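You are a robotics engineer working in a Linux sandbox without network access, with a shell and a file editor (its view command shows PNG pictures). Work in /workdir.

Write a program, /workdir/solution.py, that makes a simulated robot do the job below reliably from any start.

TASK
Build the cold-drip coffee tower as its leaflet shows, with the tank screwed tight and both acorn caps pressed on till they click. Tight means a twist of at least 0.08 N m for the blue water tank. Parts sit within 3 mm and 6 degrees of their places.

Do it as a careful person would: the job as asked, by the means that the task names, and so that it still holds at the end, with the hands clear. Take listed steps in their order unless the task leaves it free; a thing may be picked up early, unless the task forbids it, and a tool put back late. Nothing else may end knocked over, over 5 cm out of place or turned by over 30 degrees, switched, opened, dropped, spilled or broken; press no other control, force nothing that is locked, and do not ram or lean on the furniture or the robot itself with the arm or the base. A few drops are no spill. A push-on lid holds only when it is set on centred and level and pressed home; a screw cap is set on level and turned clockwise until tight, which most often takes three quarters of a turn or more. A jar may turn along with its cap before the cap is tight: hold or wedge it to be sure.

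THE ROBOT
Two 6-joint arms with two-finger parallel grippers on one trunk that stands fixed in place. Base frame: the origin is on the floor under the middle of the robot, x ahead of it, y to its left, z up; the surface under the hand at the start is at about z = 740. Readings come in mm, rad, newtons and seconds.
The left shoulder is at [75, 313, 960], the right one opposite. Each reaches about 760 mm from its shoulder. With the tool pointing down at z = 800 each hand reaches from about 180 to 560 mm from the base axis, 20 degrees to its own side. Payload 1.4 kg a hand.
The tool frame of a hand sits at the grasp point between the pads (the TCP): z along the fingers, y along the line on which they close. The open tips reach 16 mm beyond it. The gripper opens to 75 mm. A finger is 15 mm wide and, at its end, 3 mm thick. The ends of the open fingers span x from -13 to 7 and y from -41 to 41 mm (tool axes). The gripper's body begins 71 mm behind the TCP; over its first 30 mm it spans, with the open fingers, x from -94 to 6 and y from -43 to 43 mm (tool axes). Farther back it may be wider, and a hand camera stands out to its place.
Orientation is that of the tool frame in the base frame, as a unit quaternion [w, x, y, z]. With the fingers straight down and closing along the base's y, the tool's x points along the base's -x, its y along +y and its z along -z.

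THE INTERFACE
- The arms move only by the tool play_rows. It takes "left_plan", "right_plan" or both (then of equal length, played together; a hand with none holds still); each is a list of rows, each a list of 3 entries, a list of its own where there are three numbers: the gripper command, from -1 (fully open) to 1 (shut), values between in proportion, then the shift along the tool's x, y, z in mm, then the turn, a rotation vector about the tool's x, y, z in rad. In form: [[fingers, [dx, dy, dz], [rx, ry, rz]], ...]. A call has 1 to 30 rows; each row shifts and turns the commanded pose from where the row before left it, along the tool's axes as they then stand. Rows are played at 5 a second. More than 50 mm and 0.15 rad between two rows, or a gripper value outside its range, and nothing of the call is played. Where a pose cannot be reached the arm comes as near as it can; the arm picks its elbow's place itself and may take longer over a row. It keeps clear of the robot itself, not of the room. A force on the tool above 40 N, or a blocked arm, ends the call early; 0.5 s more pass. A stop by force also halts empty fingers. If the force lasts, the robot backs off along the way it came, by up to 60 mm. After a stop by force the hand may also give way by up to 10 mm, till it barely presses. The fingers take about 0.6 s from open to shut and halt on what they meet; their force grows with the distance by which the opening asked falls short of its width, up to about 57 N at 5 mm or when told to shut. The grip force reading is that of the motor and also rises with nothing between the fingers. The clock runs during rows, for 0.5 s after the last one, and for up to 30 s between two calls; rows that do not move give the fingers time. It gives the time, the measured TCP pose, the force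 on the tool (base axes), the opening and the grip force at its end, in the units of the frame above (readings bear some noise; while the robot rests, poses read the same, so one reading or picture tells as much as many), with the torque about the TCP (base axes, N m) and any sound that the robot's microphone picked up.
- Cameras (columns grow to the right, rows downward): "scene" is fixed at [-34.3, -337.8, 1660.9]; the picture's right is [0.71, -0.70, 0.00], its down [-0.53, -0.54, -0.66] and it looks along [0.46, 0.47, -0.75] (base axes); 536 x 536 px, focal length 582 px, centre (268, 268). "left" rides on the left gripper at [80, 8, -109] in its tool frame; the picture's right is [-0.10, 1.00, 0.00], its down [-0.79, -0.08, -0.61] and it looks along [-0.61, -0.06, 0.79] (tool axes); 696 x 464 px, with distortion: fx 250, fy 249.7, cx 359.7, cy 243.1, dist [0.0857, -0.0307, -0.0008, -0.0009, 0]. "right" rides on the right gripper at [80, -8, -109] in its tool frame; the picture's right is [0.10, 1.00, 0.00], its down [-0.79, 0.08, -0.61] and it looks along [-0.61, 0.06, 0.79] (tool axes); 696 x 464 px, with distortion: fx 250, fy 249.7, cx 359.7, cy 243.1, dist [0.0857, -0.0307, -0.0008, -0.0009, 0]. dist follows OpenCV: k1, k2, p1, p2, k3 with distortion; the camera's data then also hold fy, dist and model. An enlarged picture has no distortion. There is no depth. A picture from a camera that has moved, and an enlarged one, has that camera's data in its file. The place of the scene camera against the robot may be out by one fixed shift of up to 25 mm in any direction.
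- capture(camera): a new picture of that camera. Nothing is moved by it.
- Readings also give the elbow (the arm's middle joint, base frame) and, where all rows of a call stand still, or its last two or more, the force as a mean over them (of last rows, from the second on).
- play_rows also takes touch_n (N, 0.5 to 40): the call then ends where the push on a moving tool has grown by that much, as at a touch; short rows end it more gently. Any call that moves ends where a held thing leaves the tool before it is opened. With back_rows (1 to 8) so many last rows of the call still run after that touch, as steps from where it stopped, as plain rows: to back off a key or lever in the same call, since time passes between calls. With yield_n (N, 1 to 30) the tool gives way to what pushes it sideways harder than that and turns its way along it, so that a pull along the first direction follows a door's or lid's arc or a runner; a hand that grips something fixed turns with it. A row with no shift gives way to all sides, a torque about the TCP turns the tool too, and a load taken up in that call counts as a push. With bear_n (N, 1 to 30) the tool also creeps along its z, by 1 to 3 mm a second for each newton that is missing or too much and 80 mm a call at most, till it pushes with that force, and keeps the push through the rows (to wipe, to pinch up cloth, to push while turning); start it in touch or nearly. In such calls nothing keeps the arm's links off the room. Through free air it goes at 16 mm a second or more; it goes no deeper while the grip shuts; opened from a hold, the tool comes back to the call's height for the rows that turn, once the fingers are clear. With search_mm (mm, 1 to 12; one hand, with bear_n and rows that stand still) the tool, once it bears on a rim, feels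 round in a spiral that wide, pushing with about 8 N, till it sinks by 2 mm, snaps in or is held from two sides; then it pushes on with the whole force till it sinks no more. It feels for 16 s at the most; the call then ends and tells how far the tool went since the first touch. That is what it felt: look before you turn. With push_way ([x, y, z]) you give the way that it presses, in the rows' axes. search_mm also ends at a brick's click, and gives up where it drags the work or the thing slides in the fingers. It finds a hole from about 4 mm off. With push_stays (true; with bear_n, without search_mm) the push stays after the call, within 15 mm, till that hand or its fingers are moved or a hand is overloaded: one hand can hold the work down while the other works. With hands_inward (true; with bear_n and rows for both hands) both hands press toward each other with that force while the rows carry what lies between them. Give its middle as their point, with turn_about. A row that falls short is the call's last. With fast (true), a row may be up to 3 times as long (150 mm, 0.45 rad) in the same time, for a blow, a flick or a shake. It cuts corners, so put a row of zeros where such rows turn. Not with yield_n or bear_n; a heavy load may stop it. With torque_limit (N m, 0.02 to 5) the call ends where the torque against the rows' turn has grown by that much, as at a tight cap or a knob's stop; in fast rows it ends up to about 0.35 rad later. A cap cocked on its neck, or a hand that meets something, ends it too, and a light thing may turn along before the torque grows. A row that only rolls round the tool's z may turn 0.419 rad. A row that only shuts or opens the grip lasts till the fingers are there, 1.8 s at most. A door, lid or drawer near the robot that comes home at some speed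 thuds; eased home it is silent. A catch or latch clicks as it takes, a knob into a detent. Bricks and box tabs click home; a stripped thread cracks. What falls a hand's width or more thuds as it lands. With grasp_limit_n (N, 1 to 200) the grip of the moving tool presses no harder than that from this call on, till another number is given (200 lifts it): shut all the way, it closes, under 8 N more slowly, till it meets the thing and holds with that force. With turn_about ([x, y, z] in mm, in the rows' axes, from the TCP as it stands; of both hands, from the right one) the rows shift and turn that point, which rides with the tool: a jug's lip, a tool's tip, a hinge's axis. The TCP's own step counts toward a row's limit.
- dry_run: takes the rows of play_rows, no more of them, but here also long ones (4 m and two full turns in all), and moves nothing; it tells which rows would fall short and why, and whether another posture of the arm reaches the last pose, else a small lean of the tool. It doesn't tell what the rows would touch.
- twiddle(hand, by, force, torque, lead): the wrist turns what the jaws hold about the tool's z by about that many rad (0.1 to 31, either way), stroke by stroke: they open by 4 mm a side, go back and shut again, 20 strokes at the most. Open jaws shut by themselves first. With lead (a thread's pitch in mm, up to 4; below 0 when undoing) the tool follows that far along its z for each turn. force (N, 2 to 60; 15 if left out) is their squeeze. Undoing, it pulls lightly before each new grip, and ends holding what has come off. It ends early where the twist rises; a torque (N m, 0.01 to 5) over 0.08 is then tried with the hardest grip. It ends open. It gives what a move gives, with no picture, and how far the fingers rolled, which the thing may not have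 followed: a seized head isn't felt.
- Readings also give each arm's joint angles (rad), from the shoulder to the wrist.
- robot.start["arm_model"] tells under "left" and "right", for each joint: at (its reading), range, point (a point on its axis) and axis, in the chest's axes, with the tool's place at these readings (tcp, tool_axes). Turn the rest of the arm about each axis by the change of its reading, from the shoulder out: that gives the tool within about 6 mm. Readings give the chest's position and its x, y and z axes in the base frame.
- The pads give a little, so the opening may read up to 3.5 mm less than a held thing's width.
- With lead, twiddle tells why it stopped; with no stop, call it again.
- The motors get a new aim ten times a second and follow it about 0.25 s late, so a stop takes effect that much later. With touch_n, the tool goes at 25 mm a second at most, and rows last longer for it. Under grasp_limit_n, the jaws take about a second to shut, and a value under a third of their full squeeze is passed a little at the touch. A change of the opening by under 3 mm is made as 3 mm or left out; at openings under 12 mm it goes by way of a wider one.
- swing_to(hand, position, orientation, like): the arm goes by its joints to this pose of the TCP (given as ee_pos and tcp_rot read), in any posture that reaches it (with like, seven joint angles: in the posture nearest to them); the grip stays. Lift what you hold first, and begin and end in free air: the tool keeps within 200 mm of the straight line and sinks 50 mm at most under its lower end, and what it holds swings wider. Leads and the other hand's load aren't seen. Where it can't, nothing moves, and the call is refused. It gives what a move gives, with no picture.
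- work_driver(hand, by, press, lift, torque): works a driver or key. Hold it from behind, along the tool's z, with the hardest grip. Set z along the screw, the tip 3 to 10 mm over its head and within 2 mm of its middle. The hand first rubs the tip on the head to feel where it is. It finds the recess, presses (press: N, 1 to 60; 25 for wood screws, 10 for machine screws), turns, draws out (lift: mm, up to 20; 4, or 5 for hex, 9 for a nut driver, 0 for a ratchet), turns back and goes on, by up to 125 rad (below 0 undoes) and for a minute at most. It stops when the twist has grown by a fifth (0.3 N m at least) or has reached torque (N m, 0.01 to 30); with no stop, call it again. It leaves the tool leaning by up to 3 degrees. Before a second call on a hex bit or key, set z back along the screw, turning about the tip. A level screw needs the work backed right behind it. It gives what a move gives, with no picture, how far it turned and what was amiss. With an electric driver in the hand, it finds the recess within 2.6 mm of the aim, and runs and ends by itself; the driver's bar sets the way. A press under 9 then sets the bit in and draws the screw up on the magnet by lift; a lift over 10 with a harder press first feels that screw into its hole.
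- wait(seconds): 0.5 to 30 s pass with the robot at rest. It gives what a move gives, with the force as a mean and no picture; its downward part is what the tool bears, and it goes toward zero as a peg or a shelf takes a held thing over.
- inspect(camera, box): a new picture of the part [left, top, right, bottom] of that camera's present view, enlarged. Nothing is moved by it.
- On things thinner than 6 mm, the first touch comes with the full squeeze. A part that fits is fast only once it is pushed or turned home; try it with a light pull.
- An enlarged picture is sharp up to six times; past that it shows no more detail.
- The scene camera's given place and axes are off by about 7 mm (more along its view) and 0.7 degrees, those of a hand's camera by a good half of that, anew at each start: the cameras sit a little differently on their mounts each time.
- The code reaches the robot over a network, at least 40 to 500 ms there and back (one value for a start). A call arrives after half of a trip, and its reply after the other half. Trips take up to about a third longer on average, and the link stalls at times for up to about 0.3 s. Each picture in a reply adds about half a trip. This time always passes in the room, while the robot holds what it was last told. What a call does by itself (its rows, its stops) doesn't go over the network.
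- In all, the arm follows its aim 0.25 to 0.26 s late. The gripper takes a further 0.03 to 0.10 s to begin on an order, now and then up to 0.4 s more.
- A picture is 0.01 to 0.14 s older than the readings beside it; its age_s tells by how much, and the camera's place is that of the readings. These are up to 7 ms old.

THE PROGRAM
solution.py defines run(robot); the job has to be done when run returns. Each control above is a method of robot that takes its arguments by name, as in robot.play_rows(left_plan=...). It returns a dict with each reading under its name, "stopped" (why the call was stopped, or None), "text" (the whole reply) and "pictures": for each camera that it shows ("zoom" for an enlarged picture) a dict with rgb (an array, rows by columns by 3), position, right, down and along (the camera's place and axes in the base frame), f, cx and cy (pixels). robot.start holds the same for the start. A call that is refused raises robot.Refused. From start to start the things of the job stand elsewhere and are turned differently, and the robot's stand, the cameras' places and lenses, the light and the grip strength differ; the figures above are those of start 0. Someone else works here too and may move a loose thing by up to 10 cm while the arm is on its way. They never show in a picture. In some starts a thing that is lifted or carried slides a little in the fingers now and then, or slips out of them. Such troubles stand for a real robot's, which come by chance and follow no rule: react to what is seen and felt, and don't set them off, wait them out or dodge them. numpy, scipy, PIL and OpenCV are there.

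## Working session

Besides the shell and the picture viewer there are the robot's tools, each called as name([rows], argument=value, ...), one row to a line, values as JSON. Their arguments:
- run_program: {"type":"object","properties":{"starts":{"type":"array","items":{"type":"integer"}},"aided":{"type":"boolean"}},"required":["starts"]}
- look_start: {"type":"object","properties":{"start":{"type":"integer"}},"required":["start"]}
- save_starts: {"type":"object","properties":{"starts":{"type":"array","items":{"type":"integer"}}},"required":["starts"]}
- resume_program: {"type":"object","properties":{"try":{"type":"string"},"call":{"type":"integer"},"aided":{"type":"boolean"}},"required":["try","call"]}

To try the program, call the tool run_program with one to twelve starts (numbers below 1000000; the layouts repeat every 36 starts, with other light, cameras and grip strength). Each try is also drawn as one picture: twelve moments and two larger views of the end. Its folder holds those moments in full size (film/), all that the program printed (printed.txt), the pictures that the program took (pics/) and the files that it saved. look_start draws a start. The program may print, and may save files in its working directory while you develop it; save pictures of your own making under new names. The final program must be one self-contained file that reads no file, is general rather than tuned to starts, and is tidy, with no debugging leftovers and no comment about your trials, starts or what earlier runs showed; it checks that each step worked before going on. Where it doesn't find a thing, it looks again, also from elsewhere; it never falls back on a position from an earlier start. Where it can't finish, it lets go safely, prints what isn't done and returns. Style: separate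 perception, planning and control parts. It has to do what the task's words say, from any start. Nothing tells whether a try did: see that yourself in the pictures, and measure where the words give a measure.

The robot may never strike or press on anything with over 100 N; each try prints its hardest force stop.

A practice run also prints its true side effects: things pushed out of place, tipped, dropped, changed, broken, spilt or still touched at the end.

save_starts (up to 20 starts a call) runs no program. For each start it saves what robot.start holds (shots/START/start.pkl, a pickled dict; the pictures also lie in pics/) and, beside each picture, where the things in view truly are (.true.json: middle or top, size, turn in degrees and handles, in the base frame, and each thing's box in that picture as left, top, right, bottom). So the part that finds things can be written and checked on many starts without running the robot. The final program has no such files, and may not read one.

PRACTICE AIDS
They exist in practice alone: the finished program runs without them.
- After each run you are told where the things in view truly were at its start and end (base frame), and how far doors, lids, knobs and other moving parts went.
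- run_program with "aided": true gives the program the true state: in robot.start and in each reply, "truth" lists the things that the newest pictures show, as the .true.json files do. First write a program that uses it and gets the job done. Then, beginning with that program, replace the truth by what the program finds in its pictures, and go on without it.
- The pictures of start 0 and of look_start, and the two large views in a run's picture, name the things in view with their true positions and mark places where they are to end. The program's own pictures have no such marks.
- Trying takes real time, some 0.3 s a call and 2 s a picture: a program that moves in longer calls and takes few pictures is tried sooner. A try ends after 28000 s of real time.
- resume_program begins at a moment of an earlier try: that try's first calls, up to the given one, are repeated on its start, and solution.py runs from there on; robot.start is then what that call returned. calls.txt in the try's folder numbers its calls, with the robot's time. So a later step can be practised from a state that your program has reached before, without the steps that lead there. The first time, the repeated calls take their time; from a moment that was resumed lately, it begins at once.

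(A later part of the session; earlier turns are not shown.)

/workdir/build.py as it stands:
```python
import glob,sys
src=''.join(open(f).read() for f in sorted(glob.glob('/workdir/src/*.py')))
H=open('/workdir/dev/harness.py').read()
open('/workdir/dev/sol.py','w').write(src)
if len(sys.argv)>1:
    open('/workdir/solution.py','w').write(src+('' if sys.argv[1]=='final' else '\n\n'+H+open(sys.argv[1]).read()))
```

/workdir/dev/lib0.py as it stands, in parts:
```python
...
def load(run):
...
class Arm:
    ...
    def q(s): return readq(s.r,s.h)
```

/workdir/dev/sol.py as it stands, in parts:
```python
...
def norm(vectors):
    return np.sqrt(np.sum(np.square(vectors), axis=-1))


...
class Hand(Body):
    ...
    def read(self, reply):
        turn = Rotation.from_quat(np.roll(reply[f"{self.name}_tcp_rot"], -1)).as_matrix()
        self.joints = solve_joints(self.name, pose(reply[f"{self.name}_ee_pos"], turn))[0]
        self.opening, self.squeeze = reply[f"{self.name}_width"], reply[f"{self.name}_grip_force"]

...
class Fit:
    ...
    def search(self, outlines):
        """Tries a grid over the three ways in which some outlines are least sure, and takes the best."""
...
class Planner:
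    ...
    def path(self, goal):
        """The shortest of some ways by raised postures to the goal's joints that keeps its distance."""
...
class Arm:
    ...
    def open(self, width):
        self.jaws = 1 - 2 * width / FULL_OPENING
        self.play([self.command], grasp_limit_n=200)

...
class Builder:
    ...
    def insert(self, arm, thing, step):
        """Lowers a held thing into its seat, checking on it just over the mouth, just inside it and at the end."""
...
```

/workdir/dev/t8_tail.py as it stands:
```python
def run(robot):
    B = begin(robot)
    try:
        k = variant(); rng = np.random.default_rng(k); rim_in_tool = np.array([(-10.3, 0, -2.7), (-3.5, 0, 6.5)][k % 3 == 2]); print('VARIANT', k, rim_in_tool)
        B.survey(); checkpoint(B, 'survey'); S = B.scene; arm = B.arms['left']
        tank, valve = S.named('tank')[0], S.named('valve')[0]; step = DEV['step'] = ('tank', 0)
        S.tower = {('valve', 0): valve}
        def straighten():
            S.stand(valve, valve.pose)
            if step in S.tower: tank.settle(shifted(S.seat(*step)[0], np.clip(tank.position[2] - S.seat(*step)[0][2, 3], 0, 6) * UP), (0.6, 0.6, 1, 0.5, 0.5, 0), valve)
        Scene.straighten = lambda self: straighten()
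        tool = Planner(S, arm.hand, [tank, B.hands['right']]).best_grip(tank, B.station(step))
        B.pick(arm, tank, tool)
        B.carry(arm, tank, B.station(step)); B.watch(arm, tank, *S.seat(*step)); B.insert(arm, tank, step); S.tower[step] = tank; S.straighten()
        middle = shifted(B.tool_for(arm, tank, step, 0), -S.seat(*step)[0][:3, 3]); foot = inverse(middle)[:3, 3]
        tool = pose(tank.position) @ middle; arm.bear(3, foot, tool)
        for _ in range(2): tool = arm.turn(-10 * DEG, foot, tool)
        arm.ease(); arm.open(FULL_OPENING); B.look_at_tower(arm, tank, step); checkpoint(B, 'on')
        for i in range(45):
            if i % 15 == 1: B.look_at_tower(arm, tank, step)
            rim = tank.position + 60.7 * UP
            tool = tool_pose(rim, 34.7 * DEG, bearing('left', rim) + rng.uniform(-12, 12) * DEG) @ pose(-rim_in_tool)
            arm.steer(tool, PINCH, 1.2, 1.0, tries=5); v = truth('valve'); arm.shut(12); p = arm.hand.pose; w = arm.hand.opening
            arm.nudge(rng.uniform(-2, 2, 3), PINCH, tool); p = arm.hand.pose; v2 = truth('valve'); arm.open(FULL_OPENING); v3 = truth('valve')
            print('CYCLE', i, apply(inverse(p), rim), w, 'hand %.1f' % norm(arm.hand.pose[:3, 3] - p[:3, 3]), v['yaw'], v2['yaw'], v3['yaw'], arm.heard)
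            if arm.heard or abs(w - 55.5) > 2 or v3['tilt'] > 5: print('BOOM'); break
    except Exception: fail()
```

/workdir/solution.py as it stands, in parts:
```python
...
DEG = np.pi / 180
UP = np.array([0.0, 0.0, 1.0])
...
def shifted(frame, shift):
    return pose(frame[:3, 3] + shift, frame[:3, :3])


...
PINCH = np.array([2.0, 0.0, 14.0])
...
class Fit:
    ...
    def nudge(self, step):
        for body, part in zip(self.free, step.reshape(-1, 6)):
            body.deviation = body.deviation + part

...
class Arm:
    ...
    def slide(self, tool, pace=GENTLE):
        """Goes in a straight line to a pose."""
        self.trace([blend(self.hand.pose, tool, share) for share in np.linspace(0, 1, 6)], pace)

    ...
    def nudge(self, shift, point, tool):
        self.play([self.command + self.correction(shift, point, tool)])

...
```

```bash
cd /workdir && python3 - <<'EOF'
import sys,re,collections; sys.path.insert(0,'dev')
import lib0,numpy as np
for s in (17,13,14,7,11,0):
    L=lib0.load('runs/049_start%d'%s)
    print(s,collections.Counter((t['centre'][2],t['tilt']) for e in L[100:] for t in e['r'].get('truth',[]) if 'valve' in t['name']).most_common(6))
for s in (7,13,14,17):
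    L=lib0.load('runs/023_start%d'%s); txt=open('runs/023_start%d/out.txt'%s).read(); print('==',s)
    c=int(re.search(r'CHECKPOINT 15 call (\d+)',txt).group(1))
    b=L[0]['r']['truth'][0]; y=np.radians(b['yaw']); R=np.array([[np.cos(y),np.sin(y)],[-np.sin(y),np.cos(y)]])
    P=[n for n in range(c,len(L)) if L[n]['name']=='play_rows']
    def J(a,b): return max(max(np.linalg.norm(np.subtract(p['centre'],q['centre'])),abs((p['yaw']-q['yaw']+180)%360-180)/1.5) for p,q in zip(L[a]['r']['truth'],L[b]['r']['truth']))
    k=next(i for i in range(1,len(P)) if J(P[i-1],P[i])>7 or L[P[i]]['r'].get('heard') or L[P[i]]['r']['stopped'])
    for n in P[k-2:k+2]:
        e=L[n]; r=e['r']; H=np.array(r['left_ee_pos'])
        print(n,'dt%.1f'%(r['time_s']-L[n-1]['r']['time_s']),e['tag']['where'][-3][:5],e['tag']['where'][-2][:5],'H%.1f,%.1f,%.1f'%(*(R@(H[:2]-b['centre'][:2])),H[2]),'w%.1f'%r['left_width'],' '.join('%s:%d,%d,%d/%d/%d'%(t['name'].split()[-1][:1],*np.rint(R@(np.array(t['centre'][:2])-b['centre'][:2])),t['centre'][2],(t['yaw']-b['yaw']+180)%360-180,t['tilt']) for t in r['truth'] if any(k in t['name'] for k in ('socket','square','valve','dish'))),r.get('heard',''),(r['stopped'] or '')[28:50])
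EOF
```

```text
17 [((772.0, 0), 237), ((772.0, 1), 36), ((772.0, 2), 2)]
13 [((772.0, 0), 215), ((772.0, 1), 34)]
14 [((772.0, 0), 231), ((772.0, 1), 9), ((773.0, 0), 2)]
7 [((772.0, 0), 199), ((772.0, 1), 23)]
11 [((772.0, 0), 177), ((772.0, 1), 39)]
0 [((772.0, 0), 203), ((772.0, 1), 8)]
== 7
869 dt1.8 turn follo H-4.4,-2.5,1014.6 w55.5 d:0,0,905/21/0 p:-64,0,912/60/0 p:64,-1,912/11/2 s:0,-1,951/-1/0 v:0,-1,948/-3/1  
870 dt1.4 ease follo H-4.1,-1.9,1015.3 w55.5 d:0,0,905/21/0 p:-64,0,912/60/0 p:64,-1,912/11/1 s:0,-1,951/-1/0 v:0,-1,948/-3/1  
871 dt1.2 screw open H-4.8,-2.1,1015.0 w74.4 d:-1,-3,906/33/1 p:-68,-1,913/49/4 p:60,-3,913/-40/4 s:-7,-2,956/-1/3 v:-7,-2,955/-2/3 pop, thud, thud 
875 dt1.0 get_c open H-8.9,-5.0,1016.9 w74.4 d:21,135,747/-151/180 p:205,571,749/-79/90 p:115,79,783/-177/108 s:199,244,746/47/3 v:198,248,762/45/24  
== 13
900 dt1.6 turn follo H-0.3,-5.0,1013.0 w55.5 d:-2,1,905/43/0 p:-63,2,912/75/1 p:64,1,912/83/1 s:1,2,951/-1/1 v:1,2,948/87/1  
901 dt1.7 ease follo H-0.5,-3.2,1012.9 w55.5 d:-2,2,905/43/1 p:-64,3,912/75/1 p:63,3,912/83/1 s:0,4,951/0/1 v:0,4,948/88/1  
902 dt1.3 screw open H-1.2,-2.4,1011.9 w74.5 d:-1,4,906/70/2 p:29,-82,764/-66/106 p:65,9,913/88/6 s:-68,-151,805/-133/113 v:-66,-151,806/94/113 pop, thud, thud, thud, thud 
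906 dt1.1 get_c open H-1.2,-2.4,1011.9 w74.5 d:-1,-1,905/70/0 p:304,-331,55/25/90 p:64,0,912/90/0 s:-61,-186,764/-116/83 v:-60,-186,764/-26/83  
== 14
931 dt1.3 trace follo H0.6,-0.5,1015.9 w75.1 d:0,0,905/72/0 p:-64,0,912/61/0 p:64,1,912/36/0 s:0,0,951/0/0 v:1,0,948/88/0  
932 dt0.9 steer nudge H1.3,-2.3,1015.7 w75.1 d:0,0,905/72/0 p:-64,0,912/61/0 p:64,1,912/36/0 s:0,0,951/0/0 v:1,0,948/88/0  
933 dt2.0 screw shut H1.0,-3.6,1016.4 w54.9 d:0,-1,905/73/0 p:-64,0,913/75/1 p:64,-1,913/29/1 s:-2,-1,951/-1/0 v:-2,-1,951/86/0 thud : the force on the too
935 dt1.1 get_c open H0.9,-4.4,1016.6 w68.9 d:7,-20,906/100/12 p:2,-58,850/152/44 p:73,-16,914/43/9 s:4,-39,923/82/44 v:6,-37,922/171/46  
== 17
807 dt1.7 turn follo H-4.5,-4.4,1018.7 w55.2 d:2,2,905/14/0 p:-64,0,912/2/0 p:64,-2,912/12/2 s:-1,-2,951/-2/0 v:-1,-2,948/-4/1  
808 dt1.6 ease follo H-2.4,-5.4,1019.2 w55.2 d:2,2,905/14/0 p:-64,0,912/2/0 p:64,-2,912/12/2 s:-1,-2,951/-2/0 v:-1,-2,948/-4/1  
809 dt1.3 screw open H-3.4,-5.6,1020.5 w75.0 d:2,8,906/25/4 p:86,-64,784/-47/129 p:66,12,913/20/6 s:103,-134,807/-66/130 v:104,-133,808/-64/125 thud, thud, thud, thud 
813 dt1.1 get_c open H-3.4,-5.6,1020.5 w75.0 d:1,1,905/24/0 p:85,-64,783/-49/129 p:64,0,912/16/0 s:101,-133,807/-69/130 v:102,-133,808/-67/124  
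```

```bash
cd /workdir && python3 - <<'EOF'
s=open('dev/t8_tail.py').read()
s=s.replace("rim_in_tool = np.array([(-10.3, 0, -2.7), (-3.5, 0, 6.5)][k % 3 == 2])","rim_in_tool = np.array((-9.0, 0, -2.0))").replace("range(45)","range(16)").replace("-10 * DEG","-15 * DEG")
s=s.replace("arm.nudge(rng.uniform(-2, 2, 3), PINCH, tool); p","arm.slide(shifted(arm.hand.pose, (1 + i % 4) * 1.5 * UP)); p")
s=s.replace("v['yaw'], v2['yaw'], v3['yaw']","v2['centre'][2], v3['centre'][2], v2['yaw'], v3['yaw']")
open('dev/t9_tail.py','w').write(s)
EOF
cat dev/x_bed.py dev/t9_tail.py > dev/t9.py && python3 build.py dev/t9.py && python3 -c "import ast;ast.parse(open('solution.py').read())"
```

```text
(no output)
```

run_program(starts=[17,14,7], aided=true)

```text
start 17: the program ran to its end; ended at 329 s after 191 calls; force stops 0; side effects: none; picture: runs/050_start17/film.png
truly, at the start (base frame, mm): tower base middle [552.0, 209.0, 753.0], turned -73.0 degrees; cork pad middle [428.0, 612.0, 756.0], turned -80.0 degrees; small carafe middle [421.0, 496.0, 770.0], turned -73.0 degrees; carafe funnel middle [453.0, 409.0, 750.0], turned -67.0 degrees; two-pin post middle [671.0, 154.0, 809.0], turned -84.0 degrees; two-pin post middle [677.0, 94.0, 809.0], turned -84.0 degrees; round-hole shelf middle [602.0, 418.0, 757.0], turned -73.0 degrees; brass collar middle [428.0, 320.0, 747.0], turned -86.0 degrees; amber brew cup middle [428.0, 209.0, 770.0], turned -87.0 degrees; stemmed filter middle [412.0, 119.0, 765.0], turned -94.0 degrees; drip dish middle [427.0, 38.0, 747.0], turned -83.0 degrees; socket post middle [683.0, 34.0, 798.0], turned -84.0 degrees; socket post middle [690.0, -26.0, 798.0], turned -84.0 degrees; square-hole shelf middle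 [691.0, 445.0, 757.0], turned -73.0 degrees; drip valve middle [546.0, 40.0, 772.0], turned -109.0 degrees; tank lid middle [506.0, -183.0, 752.0], turned -53.0 degrees
truly, at the end (base frame, mm): tower base middle [552.0, 209.0, 753.0], turned -73.0 degrees; cork pad middle [428.0, 612.0, 756.0], turned -80.0 degrees; small carafe middle [421.0, 496.0, 770.0], turned -73.0 degrees; carafe funnel middle [453.0, 409.0, 750.0], turned -67.0 degrees; two-pin post middle [671.0, 154.0, 809.0], turned -84.0 degrees; two-pin post middle [677.0, 94.0, 809.0], turned -84.0 degrees; round-hole shelf middle [602.0, 418.0, 757.0], turned -73.0 degrees; brass collar middle [428.0, 320.0, 747.0], turned -86.0 degrees; amber brew cup middle [428.0, 209.0, 770.0], turned -87.0 degrees; stemmed filter middle [412.0, 119.0, 765.0], turned -94.0 degrees; drip dish middle [427.0, 38.0, 747.0], turned -83.0 degrees; socket post middle [683.0, 34.0, 798.0], turned -84.0 degrees; socket post middle [690.0, -26.0, 798.0], turned -84.0 degrees; square-hole shelf middle [691.0, 445.0, 757.0], turned -73.0 degrees; drip valve middle [544.0, 41.0, 772.0], turned -108.0 degrees; tank lid middle [506.0, -183.0, 752.0], turned -53.0 degrees

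start 14: the program ran to its end; ended at 268 s after 181 calls; force stops 0; side effects: none; picture: runs/050_start14/film.png
truly, at the start (base frame, mm): tower base middle [546.0, 242.0, 753.0], turned -119.0 degrees; cork pad middle [389.0, 606.0, 756.0], turned -113.0 degrees; small carafe middle [378.0, 509.0, 770.0], turned -104.0 degrees; carafe funnel middle [364.0, 405.0, 750.0], turned -113.0 degrees; two-pin post middle [729.0, 15.0, 809.0], turned -118.0 degrees; two-pin post middle [701.0, -38.0, 809.0], turned -118.0 degrees; round-hole shelf middle [543.0, 511.0, 757.0], turned -112.0 degrees; brass collar middle [388.0, 302.0, 747.0], turned -88.0 degrees; amber brew cup middle [346.0, 208.0, 770.0], turned -67.0 degrees; stemmed filter middle [393.0, 138.0, 765.0], turned -87.0 degrees; drip dish middle [333.0, 50.0, 747.0], turned -72.0 degrees; socket post middle [673.0, -92.0, 798.0], turned -118.0 degrees; socket post middle [645.0, -145.0, 798.0], turned -118.0 degrees; square-hole shelf middle [629.0, 476.0, 757.0], turned -112.0 degrees; drip valve middle [494.0, 58.0, 772.0], turned -81.0 degrees; tank lid middle [528.0, -168.0, 752.0], turned -130.0 degrees
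truly, at the end (base frame, mm): tower base middle [546.0, 242.0, 753.0], turned -119.0 degrees; cork pad middle [389.0, 606.0, 756.0], turned -113.0 degrees; small carafe middle [378.0, 509.0, 770.0], turned -104.0 degrees; carafe funnel middle [364.0, 405.0, 750.0], turned -113.0 degrees; two-pin post middle [729.0, 15.0, 809.0], turned -118.0 degrees; two-pin post middle [701.0, -38.0, 809.0], turned -118.0 degrees; round-hole shelf middle [543.0, 511.0, 757.0], turned -112.0 degrees; brass collar middle [388.0, 302.0, 747.0], turned -88.0 degrees; amber brew cup middle [346.0, 208.0, 770.0], turned -67.0 degrees; stemmed filter middle [393.0, 138.0, 765.0], turned -87.0 degrees; drip dish middle [333.0, 50.0, 747.0], turned -72.0 degrees; socket post middle [673.0, -92.0, 798.0], turned -118.0 degrees; socket post middle [645.0, -145.0, 798.0], turned -118.0 degrees; square-hole shelf middle [629.0, 476.0, 757.0], turned -112.0 degrees; drip valve middle [490.0, 61.0, 772.0], turned -80.0 degrees; tank lid middle [528.0, -168.0, 752.0], turned -130.0 degrees

start 7: the program ran to its end; ended at 308 s after 200 calls; force stops 0; side effects: none; picture: runs/050_start7/film.png
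truly, at the start (base frame, mm): tower base middle [497.0, 172.0, 753.0], turned -111.0 degrees; cork pad middle [337.0, 599.0, 756.0], turned -117.0 degrees; small carafe middle [374.0, 479.0, 770.0], turned -104.0 degrees; carafe funnel middle [451.0, 457.0, 750.0], turned -83.0 degrees; two-pin post middle [569.0, 23.0, 809.0], turned -87.0 degrees; two-pin post middle [572.0, -36.0, 809.0], turned -87.0 degrees; round-hole shelf middle [543.0, 473.0, 757.0], turned -104.0 degrees; brass collar middle [373.0, 334.0, 747.0], turned -101.0 degrees; amber brew cup middle [363.0, 198.0, 770.0], turned -92.0 degrees; stemmed filter middle [375.0, 135.0, 765.0], turned -90.0 degrees; drip dish middle [340.0, 54.0, 747.0], turned -111.0 degrees; socket post middle [575.0, -96.0, 798.0], turned -87.0 degrees; socket post middle [578.0, -156.0, 798.0], turned -87.0 degrees; square-hole shelf middle [633.0, 451.0, 757.0], turned -104.0 degrees; drip valve middle [481.0, 22.0, 772.0], turned -87.0 degrees; tank lid middle [382.0, -101.0, 752.0], turned -97.0 degrees
truly, at the end (base frame, mm): tower base middle [497.0, 172.0, 753.0], turned -111.0 degrees; cork pad middle [337.0, 599.0, 756.0], turned -117.0 degrees; small carafe middle [374.0, 479.0, 770.0], turned -104.0 degrees; carafe funnel middle [451.0, 457.0, 750.0], turned -83.0 degrees; two-pin post middle [569.0, 23.0, 809.0], turned -87.0 degrees; two-pin post middle [572.0, -36.0, 809.0], turned -87.0 degrees; round-hole shelf middle [543.0, 473.0, 757.0], turned -104.0 degrees; brass collar middle [373.0, 334.0, 747.0], turned -101.0 degrees; amber brew cup middle [363.0, 198.0, 770.0], turned -92.0 degrees; stemmed filter middle [375.0, 135.0, 765.0], turned -90.0 degrees; drip dish middle [340.0, 54.0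, 747.0], turned -111.0 degrees; socket post middle [575.0, -96.0, 798.0], turned -87.0 degrees; socket post middle [578.0, -156.0, 798.0], turned -87.0 degrees; drip valve middle [478.0, 24.0, 772.0], turned -86.0 degrees; tank lid middle [382.0, -101.0, 752.0], turned -97.0 degrees; acorn cap middle [312.0, 115.0, 750.0], turned -79.0 degrees
```

```bash
cd /workdir; for d in runs/050*; do echo "== $d"; grep -E "CYCLE|BOOM|FAIL" $d/out.txt | sed -E 's/CYCLE ([0-9]+) \[.*\] [0-9.]+ hand//; s/\.0 / /g' | cut -c1-100 | tr '\n' '|'; echo; done
```

```text
== runs/050_start14
 0.1 772 772 -82 -82 | 0.1 772 772 -82 -82 | 1.2 772 772 -82 -82 | 2.1 773 772 -82 -81 | 0.3 772 772 -81 -81 | 0.4 772 772 -81 -81 | 1.4 772 772 -81 -81 | 5.9 773 772 -81 -81 | 0.4 772 772 -80 -80 | 1.5 773 772 -80 -80 | 2.1 773 772 -80 -80 | 6.4 773 772 -80 -80 | 1.3 772 772 -79 -80 | 0.6 773 772 -79 -79 | 1.4 773 772 -79 -79 | 5.3 773 772 -79 -80 |
== runs/050_start17
 0.5 772 772 -112 -112 | 0.3 772 772 -112 -112 | 0.6 774 772 -112 -110 | 0.8 773 772 -110 -110 | 0.7 773 772 -110 -110 | 0.8 772 772 -110 -110 | 3 772 772 -110 -110 | 1.9 772 772 -109 -109 | 0.2 772 772 -109 -109 | 0.8 772 772 -110 -110 | 1.4 774 772 -109 -109 | 3.3 772 772 -109 -109 | 0.1 772 772 -109 -109 | 0.4 775 772 -109 -108 | 0.7 774 772 -108 -108 | 4 774 772 -108 -108 |
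== runs/050_start7
 1.4 772 772 -90 -90 | 0.7 772 772 -89 -89 | 1 772 772 -89 -89 | 1.3 773 772 -89 -89 | 0.9 772 772 -88 -88 | 1.1 772 772 -87 -87 | 1.5 773 772 -87 -87 | 0.7 773 772 -86 -87 | 0.3 772 772 -87 -87 | 0.2 773 772 -87 -87 | 1.2 774 772 -87 -85 | 0.7 774 772 -85 -86 | 0.5 772 772 -86 -86 | 0.4 772 772 -86 -86 | 0.7 773 772 -86 -85 | 0.4 773 772 -86 -86 |
```

```bash
cd /workdir && wc -l src/* && cat build.py && cat dev/ed.py && cat src/70*
```

```text
  163 src/10_geometry.py
  211 src/20_shapes.py
  109 src/30_kit.py
  137 src/40_perception.py
  178 src/41_fit.py
  145 src/42_calibration.py
   56 src/43_finder.py
  180 src/44_scene.py
  212 src/50_planning.py
  155 src/60_control.py
  368 src/70_job.py
 1914 total
import glob,sys
src=''.join(open(f).read() for f in sorted(glob.glob('/workdir/src/*.py')))
H=open('/workdir/dev/harness.py').read()
open('/workdir/dev/sol.py','w').write(src)
if len(sys.argv)>1:
    open('/workdir/solution.py','w').write(src+('' if sys.argv[1]=='final' else '\n\n'+H+open(sys.argv[1]).read()))
def sub(f,a,b):
    import glob
    f=glob.glob('/workdir/src/'+f+'*')[0] if '/' not in f else f
    s=open(f).read();assert s.count(a)==1,(f,a,s.count(a));open(f,'w').write(s.replace(a,b))
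def redef(f,head,new):
    """replace the def/class that starts with head (with its indentation)"""
    import glob,re
    f=glob.glob('/workdir/src/'+f+'*')[0] if '/' not in f else f
    L=open(f).read().split('\n');I=[i for i,l in enumerate(L) if l.startswith(head)];assert len(I)==1,(f,head,I)
    i=I[0];ind=len(head)-len(head.lstrip());j=i+1
    while j<len(L) and (not L[j].strip() or len(L[j])-len(L[j].lstrip())>ind): j+=1
    while not L[j-1].strip(): j-=1
    if not new:
        while j<len(L)-1 and not L[j].strip(): j+=1
    open(f,'w').write('\n'.join(L[:i]+(new.strip('\n').split('\n') if new else [])+L[j:]))


# ======================================================================================
# The job
# ======================================================================================

# Tool poses (x, y, z, then tilt, heading and roll in degrees) from which the cameras cover the table.
SURVEY = {
    "left": [(300, 330, 980, 10, 60, 10), (380, 270, 940, 0, 20, 0), (330, 190, 1030, 25, 15, -25),
             (370, 70, 950, 5, -35, 0), (480, 140, 960, 15, 25, 20), (430, 200, 1060, 35, -50, -30),
             (480, 330, 950, 15, -40, -20), (470, 460, 960, 20, 50, -10), (330, 380, 1040, 15, -15, 15),
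             (360, 500, 950, 5, 5, 0)],
    "right": [(340, -260, 950, 5, 15, 0), (480, -230, 960, 20, 10, -15), (400, -200, 1060, 35, 65, 30),
              (500, -150, 960, 25, 60, 20), (360, -10, 1000, 15, 50, 15), (450, 20, 970, 25, 10, 0),
              (470, -60, 960, 20, -10, -20), (380, -110, 940, 0, -15, 0), (300, -120, 970, 10, -25, -15),
              (330, -260, 1040, 20, 5, 15)],
}
SQUEEZE = [12]
WHOLE_VIEW, NEAR_VIEW = [0, 0, 696, 464], [165, 0, 555, 260]


def survey_poses(hand):
    return [tool_pose(row[:3], *np.multiply(row[3:], DEG)) for row in SURVEY[hand]]


class Builder:
    def __init__(self, robot):
        self.hands = {name: Hand(name, robot.start) for name in HANDS}
        self.arms = {name: Arm(robot, hand, list(self.hands.values())) for name, hand in self.hands.items()}
        self.scene = Scene(self.hands)
        self.eyes = Eyes(robot, self.scene)

    def other(self, arm):
        return self.arms[OTHER[arm.hand.name]]

    def rest_joints(self, arm):
        return arm.hand.joints_for(tool_pose((290, 420 * SIDE[arm.hand.name], 1020), 15 * DEG, 0))[0]

    def travel(self, arm, joints):
        """Takes an arm to a posture through free air."""
        arm.regain_step()
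        route = Planner(self.scene, arm.hand).path(joints)
        if route is None:
            raise Setback(f"no free way for the {arm.hand.name} arm")
        arm.follow(route, Arm.BRISK)
        arm.hand.deviation = np.zeros(6)

    def go(self, arm, joints):
        """Takes an arm to a posture once the other one is out of its way."""
        self.rest(self.other(arm))
        self.travel(arm, joints)

    def rest(self, arm):
        if travel(arm.hand.joints - self.rest_joints(arm)) > 40:
            self.travel(arm, self.rest_joints(arm))

    def survey(self):
        """Calibrates both arms and finds the kit."""
        wide, near = [], []
        self.arms["right"].follow([self.rest_joints(self.arms["right"])], Arm.BRISK)
        for name, arm in self.arms.items():
            for tool in survey_poses(name):
                arm.follow([solve_joints(name, tool)[0]], Arm.BRISK)
                posture = copy.copy(arm.hand)
                wide.append(self.eyes.view(posture, WHOLE_VIEW))
                near.append(self.eyes.view(posture, NEAR_VIEW))
            locate_camera(arm.hand, wide[-len(SURVEY[name]):])
        share, spots = Calibration(list(self.hands.values()), wide).solve()
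        self.scene.add_leaflet(spots)
        self.scene.take_stock(near)
        self.seek()
        self.scene.add_holders()
        self.scene.begin_tower()

    def sweep(self, shift):
        """Views of the table from those poses of the survey, shifted, that the arms can take."""
        views = []
        for name, arm in self.arms.items():
            for tool in survey_poses(name) if not self.scene.held_by(arm.hand) else []:
                joints, room = arm.hand.joints_for(shifted(tool, shift))
                if room > Planner.LEAST_ROOM and Planner(self.scene, arm.hand, [self.other(arm).hand]).is_roomy(joints):
                    arm.jaws = -1.0
                    self.go(arm, joints)
                    views.append(self.eyes.view(copy.copy(arm.hand), NEAR_VIEW))
                    self.scene.place_camera(views[-1])
        return views

    def seek(self):
        """Looks from new places till nothing of the kit is missing."""
        for shift in ((-15, 25, -10), (20, -30, -25)):
            if self.scene.missing():
                self.scene.take_stock(self.sweep(shift))
        if self.scene.missing():
            raise Setback(f"not found: {', '.join(self.scene.missing())}")

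    def hold(self, arm, thing, doubt):
        """Notes that a thing rides with a hand, and by how much (mm) it may have slid between the jaws."""
        spread = (doubt, 0.4, doubt, 0.4 * doubt, 2 * doubt, 0.6 * doubt)
        thing.settle(thing.pose, spread, arm.hand, arm.hand.pose @ pose(PINCH))

    def check_standing(self, arm, thing, doubt=2.0):
        self.scene.stand(thing, thing.pose, doubt)
        fit = self.eyes.look([arm.hand], apply(thing.pose, thing.shape.skin), [[thing]])
        if fit.support(thing) < 0.5:
            raise Lost(thing)

    def pick(self, arm, thing, tool):
        part = PARTS[thing.name]
        grip = inverse(thing.pose) @ tool
        arm.jaws = 1 - 2 * open_width(thing) / FULL_OPENING
        self.go(arm, arm.hand.joints_for(backed_off(tool))[0])
        self.check_standing(arm, thing)
        arm.steer(thing.pose @ grip, PINCH, 1.2, 1.0)
        arm.shut(part.squeeze)
        self.check_grip(arm, thing)
        local = inverse(arm.hand.pose) @ thing.pose
        thing.settle(arm.hand.pose @ shifted(local, (0, -apply(local, apply(grip, PINCH))[1], 0)), np.zeros(6))
        self.hold(arm, thing, 2.0)
        arm.slide(shifted(arm.hand.pose, LIFT * UP))
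        self.check_held(arm, thing)

    def check_grip(self, arm, thing):
        if not arm.grips(PARTS[thing.name].width):
            raise Lost(thing)

    def check_held(self, arm, thing):
        self.check_grip(arm, thing)
        self.hold(arm, thing, 2.0)
        fit = self.eyes.look([arm.hand], apply(thing.pose, thing.shape.skin), [[thing]])
        if fit.support(thing) < 0.35:
            raise Setback(f"the {thing.name} isn't seen in the hand")

    def look_at_tower(self, arm, thing, step, doubt=1.0):
        """Measures the tower and the part for a step with both cameras; gives the part's way to its seat."""
        self.scene.straighten()
        if thing.parent is arm.hand:
            self.check_grip(arm, thing)
            self.hold(arm, thing, doubt)
        points = np.vstack([apply(frame, thing.shape.skin) for frame in (thing.pose, self.scene.seat(*step)[0])])
        tower = [part for part in self.scene.tower.values() if part is not thing and part.name not in BURIED]
        fit = self.eyes.look([arm.hand, self.other(arm).hand], points, [tower, [thing]])
        if fit.support(*tower) < 0.3:
            raise Setback("the tower isn't seen")
        if fit.support(thing) < 0.35:
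            raise Setback(f"the {thing.name} isn't seen at the tower")
        return self.scene.seat(*step)[0][:3, 3] - thing.position

    def watch(self, arm, thing, seat, host):
        """Brings the other hand's camera to where it sees a thing and its seat from the side."""
        helper, part = self.other(arm), PARTS[thing.name]
        mouth = apply(seat, circle(min(thing.shape.radius, 25), part.depth + 3, 8)[:, :3])
        screens = arm.hand.solids() + [(body.shape, body.pose) for body in self.scene.things if body not in (thing, host)]
        planner = Planner(self.scene, helper.hand)
        seated = shifted(arm.hand.pose, seat[:3, 3] - thing.position)
        swings = np.arange(-60, 61, 30) * DEG if thing.name == "tank" else [0]
        for tool in [backed_off(seated), *(turned(seated, swing * UP, seat[:3, 3]) for swing in swings)]:
            planner.avoid(arm.hand.at(arm.hand.joints_for(tool)[0]))
        joints = planner.watch_post(mouth, screens, (arm.hand.pose @ arm.hand.mount)[:3, 3])
        if joints is None:
            raise Setback("no place to watch from")
        helper.jaws = -1.0
        self.travel(helper, joints)

    def tool_for(self, arm, thing, step, height):
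        """The tool's pose that has a held thing upright at a height over its seat."""
        seat, period = self.scene.seat(*step)[0], PARTS[thing.name].period
        yaw = yaw_of(upright(thing.pose))
        if period:
            yaw += wrapped(yaw_of(seat) - yaw, period)
        return pose(seat[:3, 3] + height * UP, yaw * UP) @ inverse(thing.pose) @ arm.hand.pose

    def station(self, step):
        part = PARTS[step[0]]
        return Station(self.scene.seat(*step)[0], part.depth + HOVER, part.period, True)

    def carry(self, arm, thing, station):
        """Brings a held thing over a station."""
        grip = inverse(thing.pose) @ arm.hand.pose
        tool = Planner(self.scene, arm.hand, [thing, self.other(arm).hand]).best_turn(thing, grip, station)[1]
        if tool is None:
            raise Setback(f"the {thing.name} can't be put down as it is held")
        rise = station.frame[2, 3] + station.rise - (tool @ inverse(grip))[2, 3]
        self.go(arm, arm.hand.joints_for(shifted(tool, rise * UP))[0])

    def set_down(self, arm, thing, station):
        """Stands a held thing on the table."""
        self.carry(arm, thing, station)
        self.check_held(arm, thing)
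        frame = pose(station.frame[:3, 3], upright(thing.pose)[:3, :3])
        tool = frame @ inverse(thing.pose) @ arm.hand.pose
        arm.steer(shifted(tool, 5 * UP), PINCH, 3, 2)
        arm.slide(shifted(tool, -4 * UP), Arm.CREEP)
        arm.open(open_width(thing))
        self.scene.stand(thing, frame)
        arm.slide(backed_off(arm.hand.pose))

    def lower(self, arm, thing, step, height):
        """Lowers a held thing to a height over its seat; gives the way that it is then seen to have left."""
        mouth = self.scene.seat(*step)[0][2, 3] + PARTS[thing.name].entry
        arm.lower(self.tool_for(arm, thing, step, height), apply(inverse(arm.hand.pose), thing.position), mouth)
        return self.look_at_tower(arm, thing, step)

    def insert(self, arm, thing, step):
        """Lowers a held thing into its seat, checking on it just over the mouth, just inside it and at the end."""
        part = PARTS[thing.name]
        self.look_at_tower(arm, thing, step, 2.0)
        arm.slide(self.tool_for(arm, thing, step, part.depth + 13))
        for _ in range(6):
            end = drop_height(thing.name, inverse(thing.pose) @ arm.hand.pose) + part.proud + 0.7
            way = self.lower(arm, thing, step, part.entry + 7)
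            if -way[2] > part.entry + 4 and norm(way[:2]) > 1:
                self.lower(arm, thing, step, part.entry + 3)
            way = self.lower(arm, thing, step, max(part.entry - 5, end))
            if end + 1 < -way[2] < part.entry - 2:
                way = self.lower(arm, thing, step, end)
            if -way[2] < end + 1.6 and norm(way[:2]) < 8:
                return
            arm.slide(shifted(arm.hand.pose, max(part.entry + 9 + way[2], 0) * UP))
            self.look_at_tower(arm, thing, step, 2.0)
        raise Setback(f"the {thing.name} doesn't go in")

    def press(self, arm, point, hardest):
        """Pushes down at a point on the tool, ever harder, till something snaps; tells whether it did."""
        tool, push, arm.heard = arm.hand.pose, 0, ""
        while push < hardest and not arm.heard:
            arm.bear(3, point, tool)
            push += 3
        arm.ease()
        return "snap" in arm.heard or "click" in arm.heard

    def screw_tight(self, arm, tank, step):
        """Turns the tank clockwise, stroke by stroke, till it holds against the twist."""
        planner = Planner(self.scene, arm.hand, [tank])
        first, last = planner.swing(tank, 1), planner.swing(tank, -1)
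        middle = shifted(self.tool_for(arm, tank, step, 0), -self.scene.seat(*step)[0][:3, 3])
        foot, angle = inverse(middle)[:3, 3], 0.0
        base = self.scene.tower["base", 0]
        yaw = yaw_of(base.pose)
        for stroke in range(26):
            tool, twists = pose(tank.position, angle * UP) @ middle, []
            arm.bear(3, foot, tool)
            count = int((angle - last) / (15 * DEG)) + 1
            for _ in range(count):
                tool = arm.turn((last - angle) / count, foot, tool)
                twists.append(arm.twist())
                if twists[-1] > 0.6 or sum(twist > 0.16 for twist in twists) > 1:
                    break
            arm.ease()
            arm.open(FULL_OPENING)
            self.look_at_tower(arm, tank, step)
            print("   twists", np.multiply(twists, 100).astype(int), "base turned %.1f" % ((yaw_of(base.pose) - yaw) / DEG), SQUEEZE, arm.heard)
            if max(twists) > 0.16 or tank.position[2] - self.scene.seat(*step)[0][2, 3] < 0.3:
                SQUEEZE[0] += 6
            if abs(yaw_of(base.pose) - yaw) > 15 * DEG or "crack" in arm.heard or SQUEEZE[0] > 40:
                return
            arm.trace([pose(tank.position, swing * UP) @ middle for swing in np.linspace(last, first, 20)], Arm.BRISK)
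            angle = first
            arm.steer(pose(tank.position, angle * UP) @ middle, PINCH, 1.2, 2.0)
            arm.shut(SQUEEZE[0])

    def let_go(self, arm, thing, step):
        """Leaves a thing in its seat, and checks that it sits there."""
        if arm.jaws > 0.99:
            arm.shut(3)
            arm.open(open_width(thing))
        arm.slide(backed_off(arm.hand.pose))
        way = self.look_at_tower(arm, thing, step)
        if -way[2] > PARTS[thing.name].proud + 2:
            raise Lost(thing)

    def draw(self, arm, shelf, pull):
        """Draws a shelf along its tray by its middle hole."""
        tool = Planner(self.scene, arm.hand, [shelf]).hook(shelf, pull)
        if tool is None:
            raise Setback(f"the {shelf.name} is out of reach")
        grip = inverse(shelf.pose) @ tool
        arm.jaws = -1.0
        self.go(arm, arm.hand.joints_for(shifted(tool, 35 * UP))[0])
        self.check_standing(arm, shelf)
        arm.shut(10)
        arm.steer(shifted(shelf.pose @ grip, 14 * UP), PINCH, 1.5, 3)
        arm.steer(shelf.pose @ grip, PINCH, 3, 1.5, tries=4)
        arm.slide(shifted(shelf.pose @ grip, pull))
        self.scene.stand(shelf, shifted(shelf.pose, pull))
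        arm.slide(shifted(arm.hand.pose, 45 * UP))
        arm.open(FULL_OPENING)
        self.check_standing(arm, shelf, 6)

    def relay(self, thing, step):
        """Brings a thing to where the left hand can take it."""
        name, end = step
        if name == "square-hole shelf" and thing.position[2] > TABLE_Z + 6:
            near_end = min(apply(self.scene.tray, [(0, 63, 12), (0, -63, 12)]), key=lambda end: end[0])
            if norm(near_end - thing.position) > 30:
                return self.draw(self.arms["left"], thing, (near_end - thing.position) * LEVEL)
        if name.endswith("post"):
            if end < 0:
                raise Setback(f"the {name} is out of reach")
            self.build((name, -end))
            post = self.scene.tower.pop((name, -end))
            return self.scene.stand(post, post.pose)
        for arm in reversed(self.arms.values()):
            planner = Planner(self.scene, arm.hand, [thing, self.other(arm).hand])
            for station in planner.free_spots(thing)[:40] if planner.best_grip(thing) is not None else []:
                tool = planner.best_grip(thing, station)
                if tool is not None:
                    self.pick(arm, thing, tool)
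                    return self.set_down(arm, thing, station)
        raise Setback(f"the {name} is out of reach")

    def fetch(self, step):
        """Takes the part for a step into a hand that can put it in, unless one has it already."""
        for arm in self.arms.values():
            for thing in self.scene.held_by(arm.hand):
                return arm, thing
        for _ in range(3):
            things = sorted(self.scene.loose(step[0]), key=lambda thing: norm(thing.position - SHOULDER["left"]))
            for arm, thing in itertools.product(self.arms.values(), things):
                tool = Planner(self.scene, arm.hand, [thing, self.other(arm).hand]).best_grip(thing, self.station(step))
                if tool is not None:
                    self.pick(arm, thing, tool)
                    return arm, thing
            self.relay(things[0], step)
        raise Setback(f"the {step[0]} is out of reach")

    def build(self, step):
        arm, thing = self.fetch(step)
        self.carry(arm, thing, self.station(step))
        self.watch(arm, thing, *self.scene.seat(*step))
        self.insert(arm, thing, step)
        self.scene.tower[step] = thing
        self.scene.straighten()
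        if thing.name == "acorn cap":
            self.press(arm, apply(inverse(arm.hand.pose), thing.position), 30)
        if thing.name == "tank":
            self.screw_tight(arm, thing, step)
        self.let_go(arm, thing, step)

    def get_clear(self, arm):
        """Draws a hand back into free air: upward with what it still holds, else open and backward."""
        arm.call("wait", seconds=1)
        for thing in self.scene.held_by(arm.hand):
            if not arm.grips(PARTS[thing.name].width):
                self.scene.forget(thing)
        away = shifted(arm.hand.pose, LIFT * UP)
        if not self.scene.held_by(arm.hand):
            arm.open(min(arm.hand.opening + 2 * JAW_GAP * (arm.jaws > 0.99), FULL_OPENING))
            away = backed_off(arm.hand.pose)
        if not Planner(self.scene, arm.hand).is_roomy(arm.hand.joints):
            tools = [blend(arm.hand.pose, away, share) for share in (1, 0.7, 0.4)]
            arm.slide(next((tool for tool in tools if arm.hand.joints_for(tool)[1] > 0.02), arm.hand.pose))

    def recover(self, setback):
        """Gets the hands clear after a setback, and gives up what is no longer where it was taken to be."""
        for arm in self.arms.values():
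            self.get_clear(arm)
        if isinstance(setback, Lost) and not isinstance(setback.thing.parent, Hand):
            self.scene.forget(setback.thing)

    def accomplish(self, step):
        for _ in range(4):
            try:
                self.seek()
                return self.build(step)
            except Setback as setback:
                print(f"{setback}; trying again")
                self.recover(setback)
        raise Setback(f"the {step[0]} can't be put in")
```

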